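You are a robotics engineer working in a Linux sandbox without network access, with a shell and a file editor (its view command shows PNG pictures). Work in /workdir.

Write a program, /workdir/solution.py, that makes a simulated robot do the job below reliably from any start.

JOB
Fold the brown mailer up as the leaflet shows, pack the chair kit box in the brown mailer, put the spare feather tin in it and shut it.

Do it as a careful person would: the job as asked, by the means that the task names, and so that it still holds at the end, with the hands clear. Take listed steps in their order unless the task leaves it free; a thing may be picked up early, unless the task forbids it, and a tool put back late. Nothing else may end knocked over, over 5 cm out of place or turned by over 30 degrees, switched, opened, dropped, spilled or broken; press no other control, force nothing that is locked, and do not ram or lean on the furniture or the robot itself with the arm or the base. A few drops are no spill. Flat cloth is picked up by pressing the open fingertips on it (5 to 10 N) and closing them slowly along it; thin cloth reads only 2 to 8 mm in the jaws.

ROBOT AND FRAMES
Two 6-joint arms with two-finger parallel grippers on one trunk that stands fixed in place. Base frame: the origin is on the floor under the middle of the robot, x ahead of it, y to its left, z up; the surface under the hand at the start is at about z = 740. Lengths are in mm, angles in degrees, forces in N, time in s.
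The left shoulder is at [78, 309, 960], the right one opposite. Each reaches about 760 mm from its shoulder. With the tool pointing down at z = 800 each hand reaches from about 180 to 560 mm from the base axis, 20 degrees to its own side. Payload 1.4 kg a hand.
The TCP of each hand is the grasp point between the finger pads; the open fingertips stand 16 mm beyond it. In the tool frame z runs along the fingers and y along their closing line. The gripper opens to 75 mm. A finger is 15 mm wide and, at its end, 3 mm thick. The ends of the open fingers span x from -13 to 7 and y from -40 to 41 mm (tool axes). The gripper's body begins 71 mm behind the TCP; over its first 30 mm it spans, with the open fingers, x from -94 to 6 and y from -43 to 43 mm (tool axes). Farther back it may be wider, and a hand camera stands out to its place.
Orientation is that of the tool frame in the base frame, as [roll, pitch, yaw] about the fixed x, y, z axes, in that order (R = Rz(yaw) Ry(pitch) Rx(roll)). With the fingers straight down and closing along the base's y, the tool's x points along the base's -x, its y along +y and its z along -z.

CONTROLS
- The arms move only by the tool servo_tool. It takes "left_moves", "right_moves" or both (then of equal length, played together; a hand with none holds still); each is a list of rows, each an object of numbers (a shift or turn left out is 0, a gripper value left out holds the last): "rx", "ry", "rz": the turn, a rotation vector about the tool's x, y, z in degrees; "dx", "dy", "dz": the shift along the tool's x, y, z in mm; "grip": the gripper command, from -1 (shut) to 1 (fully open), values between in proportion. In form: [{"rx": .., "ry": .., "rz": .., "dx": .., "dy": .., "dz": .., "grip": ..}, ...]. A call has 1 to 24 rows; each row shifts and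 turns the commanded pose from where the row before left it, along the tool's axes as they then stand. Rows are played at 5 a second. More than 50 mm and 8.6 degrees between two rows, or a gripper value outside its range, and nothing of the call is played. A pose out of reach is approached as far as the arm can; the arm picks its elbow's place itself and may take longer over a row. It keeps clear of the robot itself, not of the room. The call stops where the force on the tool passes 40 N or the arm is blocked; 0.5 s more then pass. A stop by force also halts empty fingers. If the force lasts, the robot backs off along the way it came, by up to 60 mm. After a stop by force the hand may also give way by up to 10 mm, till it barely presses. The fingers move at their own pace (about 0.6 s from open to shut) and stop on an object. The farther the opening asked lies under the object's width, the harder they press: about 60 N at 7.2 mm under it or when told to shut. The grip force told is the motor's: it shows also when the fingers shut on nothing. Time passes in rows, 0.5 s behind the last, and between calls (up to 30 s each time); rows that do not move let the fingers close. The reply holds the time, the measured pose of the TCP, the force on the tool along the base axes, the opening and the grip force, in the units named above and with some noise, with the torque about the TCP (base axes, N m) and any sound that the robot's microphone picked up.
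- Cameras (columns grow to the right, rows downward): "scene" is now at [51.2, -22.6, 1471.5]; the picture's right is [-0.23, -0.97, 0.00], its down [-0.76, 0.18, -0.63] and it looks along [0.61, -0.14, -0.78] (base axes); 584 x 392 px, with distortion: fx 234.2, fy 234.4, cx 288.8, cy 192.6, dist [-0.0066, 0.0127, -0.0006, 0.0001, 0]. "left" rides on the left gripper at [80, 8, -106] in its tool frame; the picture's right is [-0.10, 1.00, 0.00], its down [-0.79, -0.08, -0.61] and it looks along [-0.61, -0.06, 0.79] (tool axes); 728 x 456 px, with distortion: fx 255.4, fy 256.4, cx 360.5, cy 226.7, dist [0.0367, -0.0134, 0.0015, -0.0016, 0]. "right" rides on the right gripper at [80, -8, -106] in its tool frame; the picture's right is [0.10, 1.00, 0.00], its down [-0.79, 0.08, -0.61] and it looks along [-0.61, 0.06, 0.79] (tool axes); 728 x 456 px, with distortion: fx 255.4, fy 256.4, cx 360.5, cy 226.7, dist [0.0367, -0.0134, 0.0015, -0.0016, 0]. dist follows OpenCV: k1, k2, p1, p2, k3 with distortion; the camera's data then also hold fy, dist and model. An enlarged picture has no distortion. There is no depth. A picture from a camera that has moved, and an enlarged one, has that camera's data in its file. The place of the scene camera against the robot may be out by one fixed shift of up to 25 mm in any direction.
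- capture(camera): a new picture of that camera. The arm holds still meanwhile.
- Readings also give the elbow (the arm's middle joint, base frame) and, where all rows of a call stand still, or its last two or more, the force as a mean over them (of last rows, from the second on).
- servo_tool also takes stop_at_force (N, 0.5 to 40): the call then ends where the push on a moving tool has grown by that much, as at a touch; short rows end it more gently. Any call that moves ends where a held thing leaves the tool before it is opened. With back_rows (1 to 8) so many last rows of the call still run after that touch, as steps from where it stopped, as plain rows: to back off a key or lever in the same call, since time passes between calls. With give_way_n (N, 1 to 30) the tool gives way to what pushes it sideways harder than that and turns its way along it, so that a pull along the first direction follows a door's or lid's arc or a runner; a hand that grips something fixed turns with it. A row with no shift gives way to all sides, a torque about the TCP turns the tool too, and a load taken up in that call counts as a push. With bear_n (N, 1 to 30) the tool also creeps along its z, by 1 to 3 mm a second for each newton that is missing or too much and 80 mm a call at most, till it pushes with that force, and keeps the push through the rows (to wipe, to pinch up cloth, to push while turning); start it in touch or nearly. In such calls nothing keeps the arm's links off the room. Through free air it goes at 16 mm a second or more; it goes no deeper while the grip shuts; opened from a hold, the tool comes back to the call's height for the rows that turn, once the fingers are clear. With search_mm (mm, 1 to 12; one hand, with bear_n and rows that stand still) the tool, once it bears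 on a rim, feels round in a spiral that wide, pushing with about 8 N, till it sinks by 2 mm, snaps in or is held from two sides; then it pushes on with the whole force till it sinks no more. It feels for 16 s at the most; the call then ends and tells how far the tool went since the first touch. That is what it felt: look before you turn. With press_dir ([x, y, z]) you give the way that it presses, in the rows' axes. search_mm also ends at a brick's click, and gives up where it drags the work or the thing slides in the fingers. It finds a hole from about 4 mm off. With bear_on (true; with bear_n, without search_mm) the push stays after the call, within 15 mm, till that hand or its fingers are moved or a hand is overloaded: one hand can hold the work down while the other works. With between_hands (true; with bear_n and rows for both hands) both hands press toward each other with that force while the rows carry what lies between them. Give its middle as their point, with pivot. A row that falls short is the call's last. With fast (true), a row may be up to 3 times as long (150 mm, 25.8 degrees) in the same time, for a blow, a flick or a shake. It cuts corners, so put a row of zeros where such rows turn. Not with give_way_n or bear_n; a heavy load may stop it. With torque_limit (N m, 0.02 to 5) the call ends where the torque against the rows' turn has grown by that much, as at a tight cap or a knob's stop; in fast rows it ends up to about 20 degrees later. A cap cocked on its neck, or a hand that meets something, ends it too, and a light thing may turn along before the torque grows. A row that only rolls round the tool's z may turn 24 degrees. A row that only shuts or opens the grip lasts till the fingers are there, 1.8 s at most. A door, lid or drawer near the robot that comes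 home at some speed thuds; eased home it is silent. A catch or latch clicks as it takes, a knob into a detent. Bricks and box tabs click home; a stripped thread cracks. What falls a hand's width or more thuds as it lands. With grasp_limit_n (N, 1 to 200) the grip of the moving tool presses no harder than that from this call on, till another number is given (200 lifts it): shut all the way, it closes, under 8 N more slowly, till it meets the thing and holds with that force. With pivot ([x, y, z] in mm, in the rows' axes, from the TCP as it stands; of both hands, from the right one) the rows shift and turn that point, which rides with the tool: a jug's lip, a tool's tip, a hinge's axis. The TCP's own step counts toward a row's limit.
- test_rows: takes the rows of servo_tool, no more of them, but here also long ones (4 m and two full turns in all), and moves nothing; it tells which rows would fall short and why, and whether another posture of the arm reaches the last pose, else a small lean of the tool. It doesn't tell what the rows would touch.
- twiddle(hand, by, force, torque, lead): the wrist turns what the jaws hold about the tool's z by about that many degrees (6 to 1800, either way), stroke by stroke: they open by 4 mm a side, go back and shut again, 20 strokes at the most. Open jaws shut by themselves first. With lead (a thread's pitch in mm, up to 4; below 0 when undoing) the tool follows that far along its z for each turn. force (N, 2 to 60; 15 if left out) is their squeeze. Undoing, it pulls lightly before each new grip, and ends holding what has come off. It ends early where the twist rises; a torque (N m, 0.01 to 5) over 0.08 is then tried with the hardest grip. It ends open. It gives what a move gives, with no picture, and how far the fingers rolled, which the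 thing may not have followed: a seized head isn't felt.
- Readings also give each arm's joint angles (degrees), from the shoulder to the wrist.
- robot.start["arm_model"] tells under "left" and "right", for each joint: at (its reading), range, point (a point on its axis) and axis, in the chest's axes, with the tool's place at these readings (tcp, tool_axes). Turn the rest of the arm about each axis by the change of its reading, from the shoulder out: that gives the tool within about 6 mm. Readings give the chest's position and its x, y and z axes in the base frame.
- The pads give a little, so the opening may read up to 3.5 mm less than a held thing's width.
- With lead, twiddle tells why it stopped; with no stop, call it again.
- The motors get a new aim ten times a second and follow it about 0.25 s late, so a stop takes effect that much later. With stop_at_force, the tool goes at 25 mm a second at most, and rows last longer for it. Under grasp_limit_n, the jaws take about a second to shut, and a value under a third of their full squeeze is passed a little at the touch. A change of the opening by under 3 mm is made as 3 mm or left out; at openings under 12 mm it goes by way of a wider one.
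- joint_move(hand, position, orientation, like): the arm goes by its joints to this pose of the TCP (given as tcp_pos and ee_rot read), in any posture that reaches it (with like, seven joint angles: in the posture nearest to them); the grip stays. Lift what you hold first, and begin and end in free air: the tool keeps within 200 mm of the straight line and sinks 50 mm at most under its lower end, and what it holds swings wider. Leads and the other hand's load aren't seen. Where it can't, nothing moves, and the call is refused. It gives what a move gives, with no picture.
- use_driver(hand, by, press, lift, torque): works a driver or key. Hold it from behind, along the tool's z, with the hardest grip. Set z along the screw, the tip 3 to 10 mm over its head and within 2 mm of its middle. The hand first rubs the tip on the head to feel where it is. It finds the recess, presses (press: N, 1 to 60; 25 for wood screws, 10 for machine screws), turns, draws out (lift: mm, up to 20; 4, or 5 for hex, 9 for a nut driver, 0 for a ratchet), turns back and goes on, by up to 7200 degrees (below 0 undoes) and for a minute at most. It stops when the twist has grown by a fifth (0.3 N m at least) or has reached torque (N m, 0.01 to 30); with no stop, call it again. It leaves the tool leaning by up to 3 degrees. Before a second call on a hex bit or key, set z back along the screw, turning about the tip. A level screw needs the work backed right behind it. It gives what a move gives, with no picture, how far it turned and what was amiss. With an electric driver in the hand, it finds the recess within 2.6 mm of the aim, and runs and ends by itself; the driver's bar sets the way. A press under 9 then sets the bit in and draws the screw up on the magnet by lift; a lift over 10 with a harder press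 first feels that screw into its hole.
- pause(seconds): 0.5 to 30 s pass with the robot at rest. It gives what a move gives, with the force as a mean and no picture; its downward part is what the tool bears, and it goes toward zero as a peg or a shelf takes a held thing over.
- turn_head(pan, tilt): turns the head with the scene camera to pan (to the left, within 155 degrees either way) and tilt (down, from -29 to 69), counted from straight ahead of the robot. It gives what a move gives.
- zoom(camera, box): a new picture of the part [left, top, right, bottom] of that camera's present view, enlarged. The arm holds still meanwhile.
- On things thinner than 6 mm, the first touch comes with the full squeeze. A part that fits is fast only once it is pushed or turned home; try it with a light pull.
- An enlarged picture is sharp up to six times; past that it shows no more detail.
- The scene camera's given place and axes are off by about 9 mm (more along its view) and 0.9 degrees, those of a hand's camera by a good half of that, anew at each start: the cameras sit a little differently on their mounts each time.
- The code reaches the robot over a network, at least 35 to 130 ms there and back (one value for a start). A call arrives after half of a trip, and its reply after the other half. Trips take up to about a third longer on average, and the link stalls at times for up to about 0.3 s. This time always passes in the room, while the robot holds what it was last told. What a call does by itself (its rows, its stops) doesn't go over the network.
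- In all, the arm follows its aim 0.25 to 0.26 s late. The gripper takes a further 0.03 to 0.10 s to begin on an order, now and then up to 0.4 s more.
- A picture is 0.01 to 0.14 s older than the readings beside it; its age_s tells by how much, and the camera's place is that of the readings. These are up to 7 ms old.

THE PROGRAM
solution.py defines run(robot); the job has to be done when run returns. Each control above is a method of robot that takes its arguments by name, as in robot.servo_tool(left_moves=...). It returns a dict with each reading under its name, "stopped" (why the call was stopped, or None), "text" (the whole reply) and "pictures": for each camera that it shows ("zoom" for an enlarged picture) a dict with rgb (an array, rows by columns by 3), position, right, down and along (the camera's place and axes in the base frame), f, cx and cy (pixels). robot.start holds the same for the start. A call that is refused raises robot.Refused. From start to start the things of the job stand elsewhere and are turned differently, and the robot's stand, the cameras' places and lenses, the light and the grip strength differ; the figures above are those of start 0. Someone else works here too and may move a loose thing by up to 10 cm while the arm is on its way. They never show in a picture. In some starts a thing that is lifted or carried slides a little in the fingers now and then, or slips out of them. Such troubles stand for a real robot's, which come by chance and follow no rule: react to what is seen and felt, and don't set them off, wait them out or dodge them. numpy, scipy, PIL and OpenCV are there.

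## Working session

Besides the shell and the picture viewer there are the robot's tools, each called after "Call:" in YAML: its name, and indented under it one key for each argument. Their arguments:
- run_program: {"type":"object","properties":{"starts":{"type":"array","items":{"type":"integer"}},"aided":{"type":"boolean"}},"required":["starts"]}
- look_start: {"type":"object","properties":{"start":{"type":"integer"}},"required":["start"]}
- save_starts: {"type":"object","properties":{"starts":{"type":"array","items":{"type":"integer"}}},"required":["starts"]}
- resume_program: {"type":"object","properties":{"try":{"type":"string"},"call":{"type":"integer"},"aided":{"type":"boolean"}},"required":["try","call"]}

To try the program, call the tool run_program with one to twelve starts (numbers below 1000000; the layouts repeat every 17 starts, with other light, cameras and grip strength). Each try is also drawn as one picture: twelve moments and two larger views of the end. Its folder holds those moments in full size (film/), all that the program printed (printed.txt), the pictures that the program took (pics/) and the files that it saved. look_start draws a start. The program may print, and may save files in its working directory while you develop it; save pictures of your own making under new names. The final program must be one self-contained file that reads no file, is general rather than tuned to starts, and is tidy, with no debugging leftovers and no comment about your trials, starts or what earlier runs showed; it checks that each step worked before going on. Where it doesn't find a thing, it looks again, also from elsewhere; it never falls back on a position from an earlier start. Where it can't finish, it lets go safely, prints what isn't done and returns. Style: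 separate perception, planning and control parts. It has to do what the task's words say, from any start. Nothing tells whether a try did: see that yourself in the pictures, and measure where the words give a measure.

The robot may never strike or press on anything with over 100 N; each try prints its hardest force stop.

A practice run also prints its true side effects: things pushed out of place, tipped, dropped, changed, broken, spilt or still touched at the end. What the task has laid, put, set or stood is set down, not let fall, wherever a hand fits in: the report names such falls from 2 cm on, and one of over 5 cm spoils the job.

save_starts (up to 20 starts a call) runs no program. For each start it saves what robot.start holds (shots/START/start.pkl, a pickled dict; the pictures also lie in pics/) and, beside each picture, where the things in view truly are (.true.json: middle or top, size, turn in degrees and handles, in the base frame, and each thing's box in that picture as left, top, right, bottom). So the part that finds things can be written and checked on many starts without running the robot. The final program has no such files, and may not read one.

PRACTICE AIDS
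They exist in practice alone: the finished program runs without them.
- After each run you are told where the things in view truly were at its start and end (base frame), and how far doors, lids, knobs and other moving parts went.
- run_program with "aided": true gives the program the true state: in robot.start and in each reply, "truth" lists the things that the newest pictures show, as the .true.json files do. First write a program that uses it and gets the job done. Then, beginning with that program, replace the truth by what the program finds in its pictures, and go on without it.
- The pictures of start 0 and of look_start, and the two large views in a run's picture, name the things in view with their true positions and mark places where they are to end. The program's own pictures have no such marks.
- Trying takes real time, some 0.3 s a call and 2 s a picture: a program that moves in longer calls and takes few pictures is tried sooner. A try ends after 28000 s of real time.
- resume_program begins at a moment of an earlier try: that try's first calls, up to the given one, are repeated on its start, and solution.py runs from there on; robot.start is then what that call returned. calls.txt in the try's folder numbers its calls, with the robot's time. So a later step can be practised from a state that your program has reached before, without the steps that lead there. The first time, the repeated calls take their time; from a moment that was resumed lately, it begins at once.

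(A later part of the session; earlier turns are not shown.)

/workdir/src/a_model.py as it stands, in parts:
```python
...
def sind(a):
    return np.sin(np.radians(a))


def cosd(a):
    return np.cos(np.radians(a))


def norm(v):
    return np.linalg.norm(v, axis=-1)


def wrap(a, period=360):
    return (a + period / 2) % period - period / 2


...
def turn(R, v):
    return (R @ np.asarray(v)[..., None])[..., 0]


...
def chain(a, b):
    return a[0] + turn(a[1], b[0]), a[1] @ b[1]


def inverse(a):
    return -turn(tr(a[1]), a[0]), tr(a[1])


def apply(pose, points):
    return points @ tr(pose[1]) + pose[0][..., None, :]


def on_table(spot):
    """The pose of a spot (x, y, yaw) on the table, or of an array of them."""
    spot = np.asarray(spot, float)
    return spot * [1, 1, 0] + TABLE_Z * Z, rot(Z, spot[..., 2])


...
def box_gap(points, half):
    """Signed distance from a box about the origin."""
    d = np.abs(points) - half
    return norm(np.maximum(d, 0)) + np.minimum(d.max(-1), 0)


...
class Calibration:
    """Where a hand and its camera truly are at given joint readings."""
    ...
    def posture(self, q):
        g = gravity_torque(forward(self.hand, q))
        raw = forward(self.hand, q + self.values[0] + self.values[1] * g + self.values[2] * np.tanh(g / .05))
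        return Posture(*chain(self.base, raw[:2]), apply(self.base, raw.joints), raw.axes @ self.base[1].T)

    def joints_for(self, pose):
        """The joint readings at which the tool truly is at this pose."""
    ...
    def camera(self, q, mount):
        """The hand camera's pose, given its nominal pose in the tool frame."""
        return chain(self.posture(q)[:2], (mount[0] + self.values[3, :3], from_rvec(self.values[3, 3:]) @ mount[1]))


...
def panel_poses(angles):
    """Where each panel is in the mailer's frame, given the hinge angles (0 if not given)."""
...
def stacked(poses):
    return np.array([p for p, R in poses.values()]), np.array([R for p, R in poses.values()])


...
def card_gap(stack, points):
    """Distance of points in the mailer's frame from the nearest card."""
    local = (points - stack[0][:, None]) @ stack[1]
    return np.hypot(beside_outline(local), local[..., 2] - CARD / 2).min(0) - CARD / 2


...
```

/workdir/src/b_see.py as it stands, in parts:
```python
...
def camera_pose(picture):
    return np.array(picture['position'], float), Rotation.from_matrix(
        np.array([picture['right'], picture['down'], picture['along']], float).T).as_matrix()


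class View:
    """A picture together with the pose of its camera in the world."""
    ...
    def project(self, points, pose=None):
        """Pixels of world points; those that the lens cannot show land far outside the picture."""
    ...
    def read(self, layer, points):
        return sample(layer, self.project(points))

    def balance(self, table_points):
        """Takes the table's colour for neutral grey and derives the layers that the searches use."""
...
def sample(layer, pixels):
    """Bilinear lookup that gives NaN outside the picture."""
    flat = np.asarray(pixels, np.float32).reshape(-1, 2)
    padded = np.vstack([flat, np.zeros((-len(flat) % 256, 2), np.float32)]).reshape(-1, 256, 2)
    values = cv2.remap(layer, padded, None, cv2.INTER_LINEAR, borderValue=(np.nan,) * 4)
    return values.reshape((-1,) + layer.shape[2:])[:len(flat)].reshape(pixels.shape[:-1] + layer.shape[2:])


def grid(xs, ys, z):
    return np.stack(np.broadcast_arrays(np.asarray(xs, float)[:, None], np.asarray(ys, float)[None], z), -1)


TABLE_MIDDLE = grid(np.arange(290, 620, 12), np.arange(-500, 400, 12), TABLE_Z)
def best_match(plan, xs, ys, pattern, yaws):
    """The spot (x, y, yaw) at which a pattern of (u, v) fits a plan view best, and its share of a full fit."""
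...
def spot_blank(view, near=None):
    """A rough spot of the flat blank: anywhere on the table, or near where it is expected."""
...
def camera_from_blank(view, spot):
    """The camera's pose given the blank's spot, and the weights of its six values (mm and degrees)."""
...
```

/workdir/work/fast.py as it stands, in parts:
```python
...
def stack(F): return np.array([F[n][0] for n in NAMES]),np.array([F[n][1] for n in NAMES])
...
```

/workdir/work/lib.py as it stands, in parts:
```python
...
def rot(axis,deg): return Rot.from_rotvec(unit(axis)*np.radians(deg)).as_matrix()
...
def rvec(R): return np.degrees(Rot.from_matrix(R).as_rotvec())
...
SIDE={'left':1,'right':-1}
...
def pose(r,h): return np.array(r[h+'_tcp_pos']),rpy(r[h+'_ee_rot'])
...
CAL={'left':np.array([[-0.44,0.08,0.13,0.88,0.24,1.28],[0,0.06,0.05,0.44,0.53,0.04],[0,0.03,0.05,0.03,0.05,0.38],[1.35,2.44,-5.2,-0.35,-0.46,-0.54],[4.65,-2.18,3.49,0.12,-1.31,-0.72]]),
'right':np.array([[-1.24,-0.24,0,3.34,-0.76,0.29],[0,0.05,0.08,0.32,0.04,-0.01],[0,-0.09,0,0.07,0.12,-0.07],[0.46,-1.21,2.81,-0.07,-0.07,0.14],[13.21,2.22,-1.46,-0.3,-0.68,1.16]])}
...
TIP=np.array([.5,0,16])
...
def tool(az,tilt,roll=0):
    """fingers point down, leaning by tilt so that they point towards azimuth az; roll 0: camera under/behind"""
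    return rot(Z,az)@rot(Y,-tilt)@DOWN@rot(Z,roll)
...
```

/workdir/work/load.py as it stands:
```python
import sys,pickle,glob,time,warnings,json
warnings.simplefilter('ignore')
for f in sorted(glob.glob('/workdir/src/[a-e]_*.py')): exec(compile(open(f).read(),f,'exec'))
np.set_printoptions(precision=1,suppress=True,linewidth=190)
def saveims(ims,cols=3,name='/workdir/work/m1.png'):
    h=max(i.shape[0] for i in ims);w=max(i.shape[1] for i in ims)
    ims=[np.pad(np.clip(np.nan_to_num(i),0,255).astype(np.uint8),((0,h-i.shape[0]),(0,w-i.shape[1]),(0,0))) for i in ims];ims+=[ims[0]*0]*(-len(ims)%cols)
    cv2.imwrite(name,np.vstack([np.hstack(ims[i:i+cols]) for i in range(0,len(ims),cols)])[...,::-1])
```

View /workdir/work/m1.png

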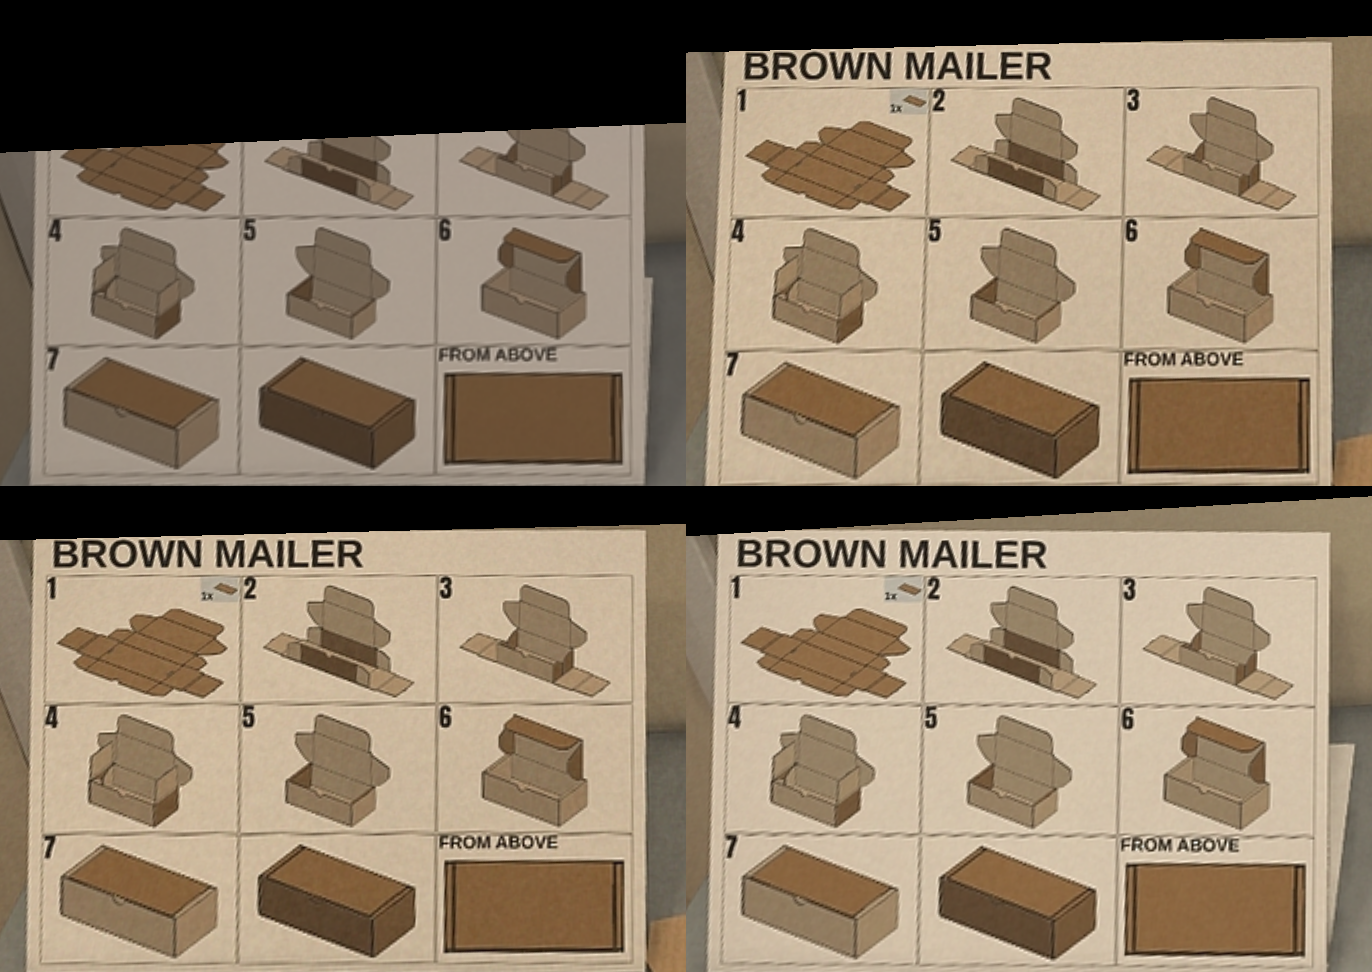

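```bash
cd /workdir/work; cat > t.py <<'E'
exec(open('load.py').read())
ims=[]
LF={18:(669,198,-4),19:(580,190,-2),20:(566,278,-3)}
for n in (19,20):
    L=pickle.load(open('../runs/092_start%d/log.pkl'%n,'rb'))
    v=View(L[0]['pic'],camera_pose(L[0]['pic'])).balance(TABLE_MIDDLE);spot,sc=spot_blank(v)
    z=View(L[1]['pic'],camera_pose(L[1]['pic'])).balance(TABLE_MIDDLE);pose,W=camera_from_blank(z,spot)
    t=[t for t in L[0]['truth'] if t['name']=='brown mailer'][0];tru=vec(*t['centre'][:2],t['yaw']+90)
    fix=chain(chain(on_table(tru),inverse(on_table(spot))),chain(pose,inverse(z.pose)))
    v=View(L[2]['pic'],chain(fix,camera_pose(L[2]['pic'])));x,y,yaw=LF[n];lean=30
    g=grid(np.arange(340,-30,-.7),np.arange(240,-240,-.7),0)
    P=vec(x,y,740)+(-100*X+g[...,:1]*vec(sind(lean),0,cosd(lean))+g[...,1:2]*Y)@rot(Z,yaw).T
    im=np.nan_to_num(v.read(v.rgb,P)).copy()
    for k in range(0,301,50): im[int((340-k)/.7),::4]=(255,0,0)
    for k in range(-200,201,50): im[::4,int((240-k)/.7)]=(255,0,0)
    ims.append(im)
saveims(ims,2)
E
python3 t.py
```

```text
(no output)
```

View /workdir/work/m1.png

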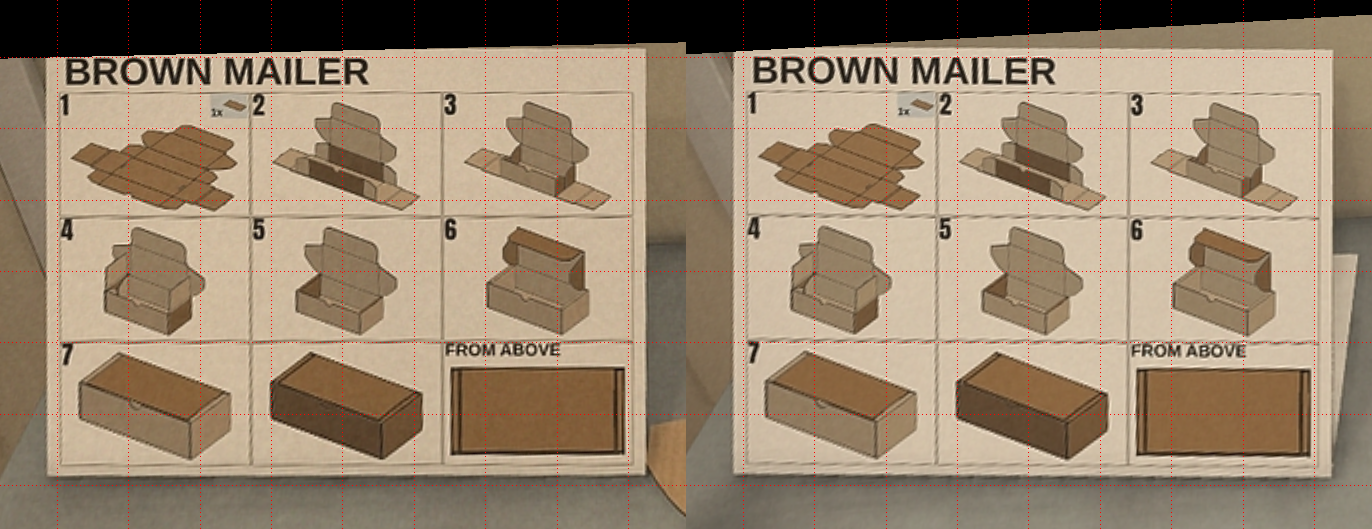

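```bash
cd /workdir/src; cat >> b_see.py <<'E'


# ---------------------------------------------------------------- the leaflet, the table and the goods

TABLE_SIZE = vec(540, 1100)
LEAFLET_UP = vec(sind(30), 0, cosd(30))


def leaflet_pattern():
    """Points on and around the leaflet, from the middle of its foot, and whether they are light or dark."""
    def printed(ups, lefts):
        return [up * LEAFLET_UP + left * Y for up in ups for left in lefts]
    light = printed([7, 95, 181, 266], np.arange(-200, 201, 25)) + printed(np.arange(20, 290, 20), [-204, -65, 68, 202]) \
        + printed([285], np.arange(-200, -40, 20))
    dark = printed([45, 60, 130, 150, 218, 236], [-148, -134, -120, -14, 0, 14, 120, 134, 148]) \
        + printed([24, 70], np.arange(-190, -75, 14)) + printed([32, 46, 60], [-192, -78]) \
        + [vec(-8, left, 0) for left in np.arange(-200, 201, 20)]
    return np.array(light + dark), np.r_[np.full(len(light), 1 / len(light)), np.full(len(dark), -1 / len(dark))]


def spot_leaflet(view):
    points, weights = leaflet_pattern()
    layer, best = np.log(cv2.GaussianBlur(view.light, (0, 0), 0.8)), vec(520, 250, 0)
    for reach, step in (((200, 230, 16), (8, 8, 4)), ((10, 10, 4), (2, 2, 1))):
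        spots = best + np.stack(np.meshgrid(*(np.arange(-r, r + 1, s) for r, s in zip(reach, step))), -1).reshape(-1, 3)
        values = view.read(layer, apply(on_table(spots), points))
        fit = np.nan_to_num((values @ weights) / (values.std(1) + 0.05))
        best = spots[fit.argmax()]
    return best, fit.max()


def spot_table(view, blank, leaflet):
    """The table top's corner that is nearest and farthest to the right; the table stands square to the robot."""
    xs, ys = np.arange(0, 1000, 5.), np.arange(-1000, 800, 5.)
    points = grid(xs, ys, TABLE_Z)
    grey = np.nan_to_num(np.sign(np.minimum(0.2 - np.abs(view.read(view.brown, points)), view.read(view.light, points) - 0.4)))
    behind = apply(inverse(on_table(leaflet)), points)
    grey[(behind[..., 0] > 0) & (behind[..., 1] > -230) | (points[..., 0] < 210)] = 0
    grey[card_gap(stacked(panel_poses({})), apply(inverse(on_table(blank)), points.reshape(-1, 3))).reshape(grey.shape) < 10] = 0
    fit = cv2.matchTemplate(grey.astype(np.float32), np.ones((TABLE_SIZE // 5).astype(int), np.float32), cv2.TM_CCORR)
    i, j = np.unravel_index(fit.argmax(), fit.shape)
    return vec(xs[i], ys[j])


def banded(distance, inner, outer, soft):
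    """Positive just inside a shape and negative just outside it, with a mean of zero."""
    inside = np.clip(-distance / soft, 0, 1) * (distance > -inner)
    outside = np.clip(distance / soft, 0, 1) * np.clip((outer - distance) / soft, 0, 1)
    return inside / inside.sum() - outside / outside.sum()


GOODS = {'kit': (KIT_SIZE, (lambda p: banded(box_gap(p[..., :2], KIT_SIZE[:2] / 2 - 3.5), 9, 6, 1), 68)),
         'tin': (TIN_SIZE, (lambda p: banded(norm(p[..., :2]) - 22, 9, 9, 1), 34))}


def spot_good(view, name, xs, ys, floor=0.0, ignore=None):
    """The spot of the kit box (a cream label in a green frame) or the tin (a cream lid), and how well it fits."""
    size, pattern = GOODS[name]
    shade = np.log(view.light)
    cream = np.clip(1.5 - np.abs(view.brown - 0.42) / 0.2, 0, 1) * np.clip(view.light / 0.3 - 1.3, 0, 1)
    layer = (cream + 0.6 * shade - np.clip(view.green / 0.25, 0, 1) * (name == 'kit')).astype(np.float32)
    yaws = np.arange(-90, 90, 5) if name == 'kit' else [0]
    for _ in range(2):
        points = grid(xs, ys, TABLE_Z + floor + size[2])
        plan = np.nan_to_num(view.read(layer, points))
        if ignore:
            plan[ignore(points)] = 0
        spot, fit = best_match(plan, xs, ys, pattern, yaws)
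        xs, ys = (c + np.arange(-75, 76.) for c in spot[:2])
        yaws = spot[2] + (np.arange(-4, 5) if name == 'kit' else np.zeros(1))
    return spot, fit
E
cd ../work; cat > t.py <<'E'
exec(open('load.py').read())
ims=[];LAY={}
def truth(d): return {t['name']:t for t in d}
srcs=[(int(f.split('start')[1][:2]),f) for f in sorted(glob.glob('../runs/092*/log.pkl'))]+[(i,None) for i in (5,10,11,12,13,14,15,16)]
for n,f in srcs:
    if f: L=pickle.load(open(f,'rb'));pic=L[0]['pic'];T=truth(L[0]['truth']+L[2]['truth']);zp=L[1]['pic'];gp=L[2]['pic']
    else:
        pic=zp=gp=pickle.load(open(f'../shots/{n}/start.pkl','rb'))['pictures']['scene'];d=json.load(open(f'../shots/{n}/pics/000_scene.true.json'));T=truth([v for v in d.values() if isinstance(v,list)][0])
    v=View(pic,camera_pose(pic)).balance(TABLE_MIDDLE);spot,sc=spot_blank(v)
    z=View(zp,camera_pose(zp)).balance(TABLE_MIDDLE)
    t=T['brown mailer'];tru=vec(*t['centre'][:2],t['yaw']+90)
    try: pose,W=camera_from_blank(z,spot)
    except Trouble as e: print(e);pose=z.pose
    fix=chain(chain(on_table(tru),inverse(on_table(spot))),chain(pose,inverse(z.pose)))
    v=View(pic,chain(fix,camera_pose(pic))).balance(TABLE_MIDDLE);t0=time.time()
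    lf,ls=spot_leaflet(v);tb=spot_table(v,tru,lf);t1=time.time()-t0
    xs,ys=np.arange(max(150,tb[0]),tb[0]+540,2.),np.arange(tb[1],tb[1]+1100,2.)
    def onleaf(p):
        b=apply(inverse(on_table(lf)),p);return (b[...,0]>-22)&(b[...,1]>-235)
    kit,ks=spot_good(v,'kit',xs,ys,ignore=onleaf)
    tin,ts=spot_good(v,'tin',xs,ys,ignore=lambda p:onleaf(p)|(box_gap(apply(inverse(on_table(kit)),p)[...,:2],KIT_SIZE[:2]/2)<3))
    K,Tn=T['chair kit box'],T['spare feather tin']
    print(n,'%.2f'%sc,'leaf',lf,'%.2f'%ls,T.get('mailer leaflet',{}).get('centre'),'table',tb,'kit',kit[:2]-K['centre'][:2],wrap(kit[2]-K['yaw'],180),'%.2f'%ks,'tin',tin[:2]-Tn['centre'][:2],'%.2f %.1f %.1f'%(ts,t1,time.time()-t0))
    LAY[n%17]=dict(blank=tru,leaflet=lf,table=tb,kit=vec(*K['centre'][:2],K['yaw']),tin=vec(*Tn['centre'][:2],0))
    im=v.rgb.copy()
    for P in (apply(on_table(lf),np.array([[0,-210,0],[0,210,0],300*LEAFLET_UP+210*Y,300*LEAFLET_UP-210*Y])),np.array([[*(tb+TABLE_SIZE*k),740] for k in ((0,0),(0,1),(1,1),(1,0))])):
        cv2.polylines(im,[v.project(P).astype(np.int32)],True,(255,0,0))
    ims.append(cv2.resize(im[:330],None,fx=.66,fy=.66,interpolation=cv2.INTER_AREA))
saveims(ims,4);pickle.dump(LAY,open('lay.pkl','wb'))
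E
python3 t.py
```

```text
17 0.45 leaf [616. 230.   2.] 1.58 None table [ 305. -605.] kit [-4. -1.] 0.0 0.54 tin [ 542. -728.] 0.21 1.5 1.7
18 0.55 leaf [580. 204.  -4.] 1.59 None table [ 255. -655.] kit [ 0. -2.] 0.0 0.45 tin [ 1. -2.] 0.23 1.0 1.2
19 0.53 leaf [488. 194.  -1.] 1.59 None table [ 160. -655.] kit [-1. -3.] 0.0 0.45 tin [ 506. -687.] 0.21 0.7 0.8
20 0.41 leaf [474. 284.  -2.] 1.57 None table [ 155. -555.] kit [ 0. -3.] 0.0 0.54 tin [ 462. -734.] 0.21 0.6 0.7
21 0.56 leaf [488. 238.   5.] 1.57 None table [ 155. -605.] kit [ 0. -1.] 0.0 0.37 tin [ 485. -731.] 0.20 1.0 1.2
23 0.56 leaf [590. 148.   4.] 1.57 None table [ 255. -705.] kit [-1. -2.] 0.0 0.49 tin [ 367. -702.] 0.20 0.9 1.1
24 0.57 leaf [594. 330.   0.] 1.59 None table [ 255. -505.] kit [-5. -2.] 0.0 0.58 tin [-4.  0.] 0.23 0.6 0.8
25 0.51 leaf [600. 234.  -1.] 1.58 None table [ 255. -605.] kit [ 3. -1.] 0.0 0.43 tin [ 470. -774.] 0.21 1.0 1.2
26 0.55 leaf [576. 262.   0.] 1.57 None table [ 255. -605.] kit [-3. -2.] 1.0 0.38 tin [ 0. -2.] 0.16 1.0 1.2
5 0.43 leaf [498. 348.  -2.] 0.57 None table [ 160. -510.] kit [-3. -1.] 0.0 0.67 tin [ 217. -362.] 0.22 1.0 1.2
10 0.41 leaf [596. 202.  -2.] 1.58 None table [ 255. -660.] kit [ 1. -3.] 0.0 0.41 tin [  56. -564.] 0.25 0.8 0.9
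11 0.40 leaf [442. 158.   1.] 1.54 None table [ 105. -705.] kit [-3. -2.] 1.0 0.62 tin [  97. -565.] 0.19 0.6 0.8
12 0.51 leaf [446. 172.   0.] 0.66 None table [ 105. -655.] kit [-1. -2.] -1.0 0.43 tin [  5. -19.] 0.23 1.0 1.2
13 0.43 leaf [646. 454. -16.] 0.69 None table [ 210. -555.] kit [ 0. -1.] -1.0 0.60 tin [363.   2.] 0.28 1.0 1.1
14 0.55 leaf [674. 144. -18.] 0.48 [561.0, 343.0, 873.0] table [ 155. -510.] kit [ 2. -5.] 0.0 0.47 tin [270. 196.] 0.26 0.6 0.8
15 0.40 leaf [432. 218.   1.] 0.67 None table [ 105. -655.] kit [ 4. -1.] 0.0 0.61 tin [ 3. -1.] 0.23 0.6 0.9
16 0.40 leaf [478.  58.  -8.] 1.11 None table [ 205. -650.] kit [-4. -1.] 1.0 0.56 tin [  55. -527.] 0.28 1.1 1.2
```

View /workdir/work/m1.png

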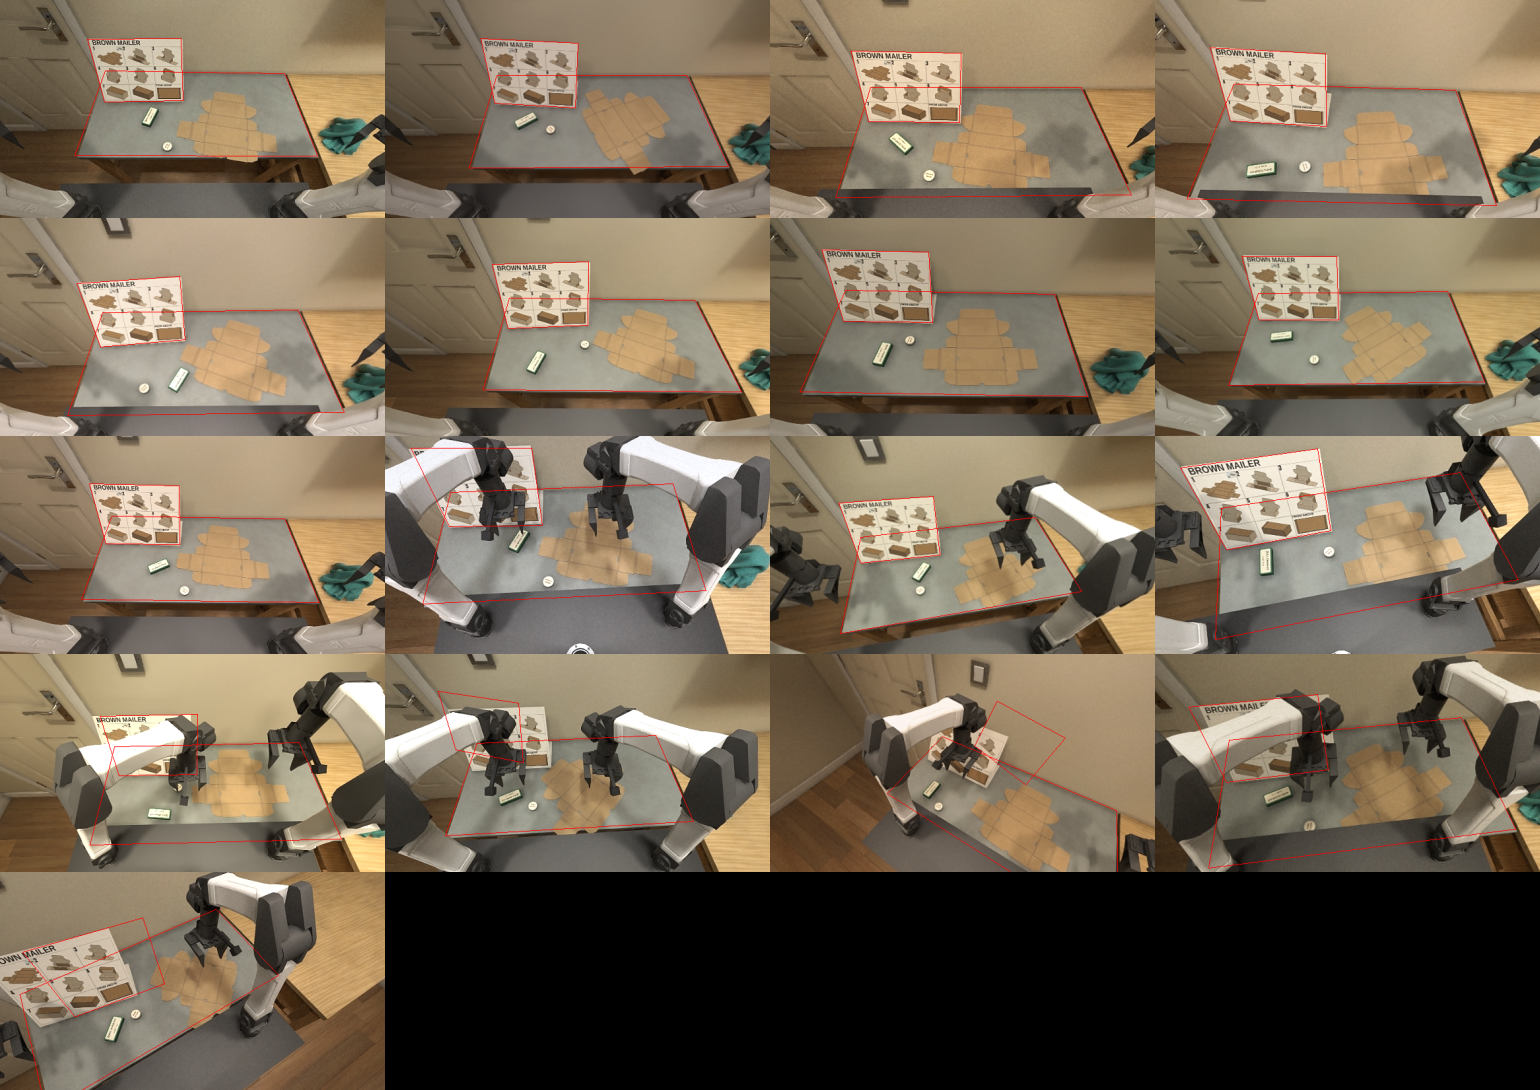

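```bash
cd /workdir/work; cat > t.py <<'E'
exec(open('load.py').read())
ims=[]
for f in sorted(glob.glob('../runs/092*/log.pkl')):
    L=pickle.load(open(f,'rb'));T={t['name']:t for t in L[0]['truth']+L[2]['truth']}
    v=View(L[0]['pic'],camera_pose(L[0]['pic'])).balance(TABLE_MIDDLE);spot,sc=spot_blank(v)
    z=View(L[1]['pic'],camera_pose(L[1]['pic'])).balance(TABLE_MIDDLE);pose,W=camera_from_blank(z,spot)
    G=grid(np.arange(300,600,2.),np.arange(-400,50,2.),740);a=z.read(cv2.GaussianBlur(z.light,(0,0),1),G);px=v.project(G)
    sh=least_squares(lambda x:np.nan_to_num(sample(v.light,px+x[:2])*x[2]-a).ravel(),[.1,.1,1],diff_step=None,jac=lambda x:np.nan_to_num(np.stack([(sample(v.light,px+x[:2]+d)-sample(v.light,px+x[:2]-d))/.5 for d in ([.25,0],[0,.25])]+[sample(v.light,px)],-1)).reshape(-1,3)).x
    t=T['brown mailer'];tru=vec(*t['centre'][:2],t['yaw']+90)
    fix=chain(chain(on_table(tru),inverse(on_table(spot))),chain(pose,inverse(z.pose)))
    g=View(L[2]['pic'],chain(fix,camera_pose(L[2]['pic']))).balance(TABLE_MIDDLE);c=T['spare feather tin']['centre']
    P=grid(c[0]-np.arange(-40,40,.5),c[1]-np.arange(-40,40,.5),759);ims.append(g.read(g.rgb,P));r=norm(P[...,:2]-c[:2])
    print(np.round(sh[:2]*10),'f%.0f'%z.picture['f'],*['%.2f/%.2f'%(np.nanmedian(g.read(g.brown,P)[(r>a)&(r<b)]),np.nanmedian(g.read(g.light,P)[(r>a)&(r<b)])) for a,b in((0,12),(13,18),(19,22),(24,28),(30,36))])
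    c=T['chair kit box']['centre'];P=grid(c[0]-np.arange(-60,60,.75),c[1]-np.arange(-60,60,.75),762);ims.append(g.read(g.rgb,P))
print({k:v for k,v in L[1]['pic'].items() if k!='rgb'},L[1]['pic']['rgb'].shape,{k:v for k,v in L[0]['pic'].items() if k!='rgb'})
saveims(ims,9)
E
python3 t.py
```

```text
[-1. -1.] f584 0.24/1.70 0.18/1.74 0.09/1.22 0.01/0.88 -0.00/0.98
[-1. -1.] f584 0.27/1.65 0.22/1.70 0.18/0.93 0.01/0.84 -0.01/0.92
[-1.  0.] f584 0.17/1.66 0.16/1.69 0.07/1.38 -0.01/0.90 -0.01/0.98
[-1. -1.] f584 0.11/1.57 0.05/1.62 0.07/1.21 0.02/0.79 0.00/0.89
[-2. -1.] f584 0.23/1.35 0.18/1.41 0.14/1.08 0.03/0.76 0.01/0.85
[-2. -1.] f584 0.23/1.59 0.18/1.67 0.16/0.93 0.00/0.82 -0.01/0.93
[-1. -1.] f584 0.26/1.64 0.20/1.68 0.16/0.94 -0.00/0.87 -0.01/0.92
[-1. -2.] f584 0.19/1.63 0.14/1.68 0.12/1.07 -0.00/0.85 -0.02/0.95
[-2. -1.] f584 0.16/1.67 0.14/1.70 0.06/1.38 0.00/0.85 -0.00/0.96
{'position': array([  39.5,    0.1, 1456.8]), 'right': array([ 0., -1.,  0.]), 'down': array([-0.9, -0. , -0.5]), 'along': array([ 0.5,  0. , -0.9]), 'f': 583.9, 'cx': 150.2, 'cy': 193.5, 'age_s': 0.092} (391, 584, 3) {'position': array([  39.5,    0.1, 1456.8]), 'right': array([ 0., -1.,  0.]), 'down': array([-0.9, -0. , -0.5]), 'along': array([ 0.5,  0. , -0.9]), 'f': 235.7, 'cx': 288.8, 'cy': 192.6, 'fy': 235.9, 'dist': array([-0.,  0., -0.,  0.,  0.]), 'model': 'radial', 'age_s': 0.066}
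```

View /workdir/work/m1.png

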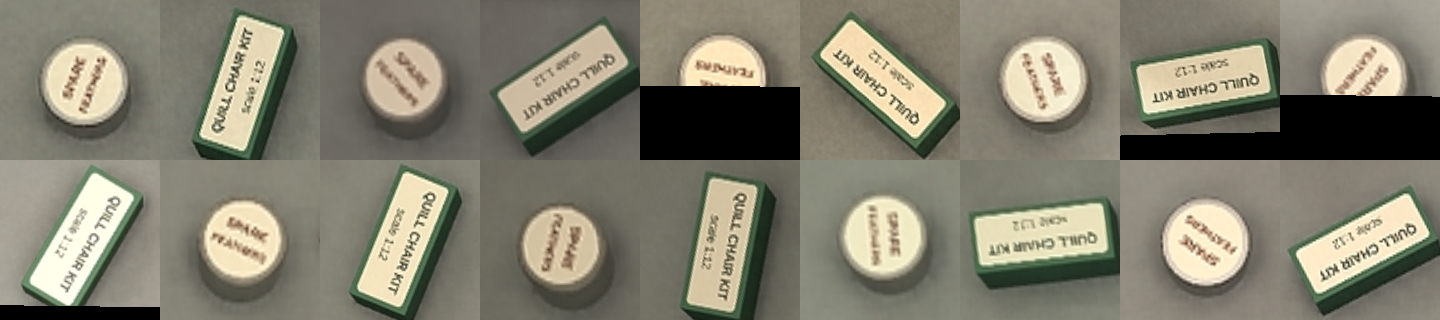

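```bash
cd /workdir/work; cat > t.py <<'E'
exec(open('load.py').read())
L=pickle.load(open('../runs/005_start5/log.pkl','rb'));spot=vec(333,-86,-14.2);M=on_table(spot)
us,vs=np.arange(290,-130,-.5),np.arange(255,-255,-.5);G=apply(M,grid(us,vs,3).reshape(-1,3)).reshape(len(us),len(vs),3)
S=[];D=[];res=[]
for e in L:
    if e['tag']!='cal':continue
    v=View(e['pic'],camera_pose(e['pic'])).balance(TABLE_MIDDLE);s,f=spot_blank(v,spot)
    v.pose=chain(chain(M,inverse(on_table(s))),v.pose)
    try: v.pose,W=camera_from_blank(v,spot)
    except Trouble as x: print(x,f);continue
    D.append((e['cam'],np.array(e['r'][e['cam']+'_joint angles'])[[0,1,3,4,5,6]],chain(inverse((np.array(e['r'][e['cam']+'_tcp_pos']),Rotation.from_euler('xyz',e['r'][e['cam']+'_ee_rot'],degrees=True).as_matrix())),camera_pose(e['pic'])),v.pose,W))
    im=np.stack([v.read(v.light,G),v.read(v.redness,G)],-1);im[im[...,0]<.4]=np.nan;S.append(im)
    if len(D)%6==0:print('%.2f'%f,np.sqrt(np.diag(np.linalg.inv(W.T@W)))*10)
pickle.dump(D,open('views5.pkl','wb'))
A=np.nanmedian(S,0);lum=A[...,0]
def dips(p,x,cs):
    o=[]
    for c in cs:
        m=np.abs(x-c)<9;b=np.polyval(np.polyfit(x[m][[0,1,2,-3,-2,-1]],p[m][[0,1,2,-3,-2,-1]],1),x[m]);w=np.maximum(b-p[m]-.005,0);o.append((w@x[m])/w.sum())
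    return np.array(o)
print('v creases',dips(np.nanmean(lum[(np.abs(us)<40)&(np.abs(us)>15)],0),vs,[103.3,171.8,-103.3,-171.8]),'u',dips(np.nanmean(lum[:,(np.abs(vs)<80)&(np.abs(vs)>20)],1),us,[-51.5,51.5,116.5,216.3]))
im=np.nan_to_num(np.stack([lum*110+A[...,1]*60,lum*110,lum*110-A[...,1]*60],-1)).copy()
for p in BLANK_EDGE[0]: im[int(round((290-p[0])*2)),int(round((255-p[1])*2))]=(0,0,255)
saveims([im],1)
E
python3 t.py
```

```text
0.40 [5.4 5.  4.2 1.2 1.2 1.1]
0.32 [5.3 8.6 5.  1.4 1.4 1.3]
0.33 [5.4 5.1 4.5 1.2 1.2 1.1]
0.20 [13.4 13.8  8.3  1.9  2.1  1.6]
0.37 [ 6.5  9.6 11.1  1.8  1.3  1.3]
0.33 [ 7.2 10.7  4.7  1.8  1.4  1.2]
0.53 [5.1 8.5 5.6 1.4 1.1 1.1]
v creases [ 102.7  171.8 -103.4 -171.9] u [-51.4  51.4 115.8 215.3]
```

View /workdir/work/m1.png

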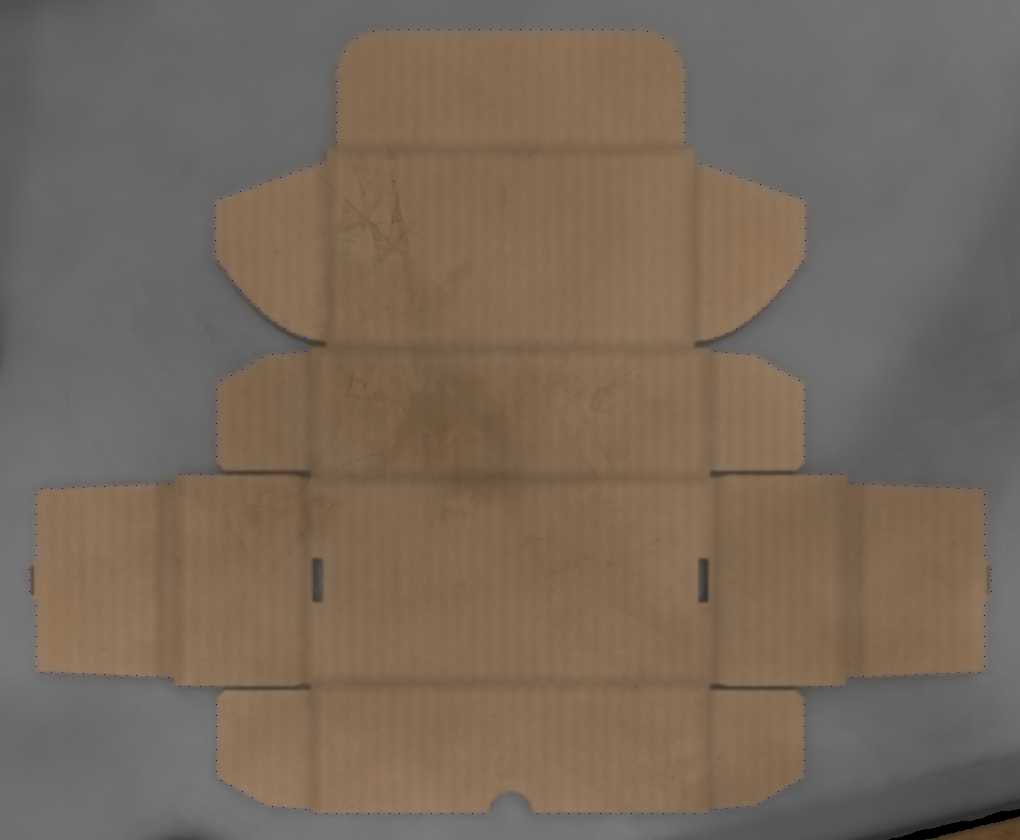

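```bash
cd /workdir/src; python3 - <<'E'
s=open('b_see.py').read()
old=s[s.index("    shade = np.log(view.light)\n"):s.index("    yaws = np.arange(-90, 90, 5)")]
s=s.replace(old,"""    layer = np.log(np.maximum(view.light, 0.45)) - 0.6 * np.clip(view.brown * 3 - 1.3, 0, 1)
    if name == 'kit':
        layer = layer - np.clip(view.green / 0.25, 0, 1)
""")
s=s.replace('''

# ---------------------------------------------------------------- the leaflet,''','''

Sighting = namedtuple('Sighting', 'q mount pose weights')


def fit_calibration(hand, sightings):
    """The calibration that explains where the hand's camera was seen to be, and the misfit of each sighting."""
    q, mount = np.array([s.q for s in sightings]), sightings[0].mount
    p, R = (np.array([s.pose[i] for s in sightings]) for i in (0, 1))
    weights = np.array([s.weights for s in sightings])

    def model(x):
        return Calibration(hand, Calibration.USUAL + x.reshape(5, 6) * Calibration.SPREAD)

    def misfit(x):
        seen = model(x).camera(q, mount)
        return np.r_[turn(weights, np.c_[seen[0] - p, rvec(seen[1] @ tr(R))]).ravel(), x]
    fit = least_squares(misfit, least_squares(misfit, np.zeros(30)).x, loss='soft_l1', f_scale=2)
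    return model(fit.x), np.sqrt(np.mean(fit.fun[:-30].reshape(-1, 6) ** 2, 1))


# ---------------------------------------------------------------- the leaflet,''')
open('b_see.py','w').write(s)
E
cd ../work; cat > t.py <<'E'
exec(open('load.py').read())
import lib
D=pickle.load(open('views5.pkl','rb'));rng=np.random.default_rng(0)
M=on_table([360,-140,0])
W={'right':[([-84,-35,3],(90,10,0)),([240,-87,14],(64,68,90)),([-8,-221,9],(90,58,-90)),([0,-95,15],(0,36,0)),([50,-135,20],(94,48,93))],'left':[([-51,62,32],(-90,26,0)),([-8,221,9],(-90,58,90)),([0,95,15],(0,36,0)),([51,135,120],(-50,66,0)),([0,350,6],(0,0,0))]}
for h in SIDE:
    S=[Sighting(*d[1:]) for d in D if d[0]==h];t=time.time();c,r=fit_calibration(h,S);print(h,len(S),'%.1fs'%(time.time()-t),r*10);print(np.round(c.values,2).tolist())
    T=[chain(M,(vec(*p)-tool(*a)@TIP,tool(*a))) for p,a in W[h]];T=np.array([t[0] for t in T]),np.array([t[1] for t in T]);q=c.joints_for(T)
    def tips(c): P=c.posture(q);return P.p+P.R@TIP
    print('self',np.abs(c.posture(q).p-T[0]).max(),'vs old',(tips(Calibration(h,lib.CAL[h]))-tips(c)).ravel())
    for n in (8,12,16):
        e=[tips(fit_calibration(h,[S[i] for i in rng.permutation(len(S))[:n]])[0])-tips(c) for k in range(8)];print(n,np.sqrt(np.mean(np.square(e),0)).ravel())
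E
python3 t.py
```

```text
left 22 0.2s [ 9.2  8.5 10.5  6.3  5.6  3.4  7.1  6.   2.6  8.   7.5  1.9 11.6 16.   7.   4.4  5.2  8.2 11.6  2.4  9.7  9.9]
[[0.1, 0.15, -0.03, 1.01, 0.41, 1.75], [-0.0, 0.05, 0.08, 0.36, 0.4, 0.06], [0.0, 0.0, -0.0, 0.04, 0.04, 0.32], [2.61, 1.83, -5.64, -0.36, -0.54, -0.12], [8.24, -0.47, 2.01, 0.08, -1.18, -0.28]]
self 0.004056923556220227 vs old [ 0.   0.8  0.9 -1.3  0.9  1.8 -0.5  1.2  0.8 -0.6  1.1  1.2 -0.7  0.9  1.2]
8 [0.3 0.4 0.5 1.  1.1 0.7 0.3 0.5 0.5 0.5 0.6 0.8 0.8 1.2 0.6]
12 [0.6 0.4 0.9 0.5 0.7 1.1 0.4 0.3 0.9 0.5 0.3 1.1 0.4 0.6 1. ]
16 [0.2 0.2 0.4 0.5 0.3 0.6 0.1 0.2 0.4 0.2 0.2 0.7 0.3 0.3 0.4]
right 22 0.2s [ 8.2  4.   2.8  7.5  7.6  7.6  5.8  4.9  6.3  7.5 10.3  4.3 12.9  6.  11.5 13.6  7.3  7.6 10.3 10.6  3.1 11.3]
[[-0.11, 0.1, -0.04, 3.39, -0.8, 0.29], [-0.0, 0.03, 0.06, 0.42, 0.3, 0.05], [-0.0, 0.0, -0.0, 0.08, 0.13, 0.03], [0.41, -1.88, 3.27, -0.11, -0.1, 0.07], [17.93, -2.48, 0.25, -0.22, -0.91, 0.0]]
self 0.0006475051895904471 vs old [ 0.1 -0.5 -0.1 -0.2 -0.8 -0.6 -0.1 -1.3  0.1  0.5 -0.8  0.2 -0.2 -0.8 -0.2]
8 [0.3 0.4 1.  0.4 0.8 1.1 0.6 1.  0.8 0.4 0.4 0.9 0.3 0.7 0.8]
12 [0.3 0.4 0.8 0.4 0.5 1.2 0.6 0.9 0.9 0.4 0.4 0.8 0.5 0.5 1. ]
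16 [0.2 0.2 0.5 0.2 0.3 0.7 0.4 0.3 0.6 0.3 0.1 0.4 0.3 0.2 0.6]
```

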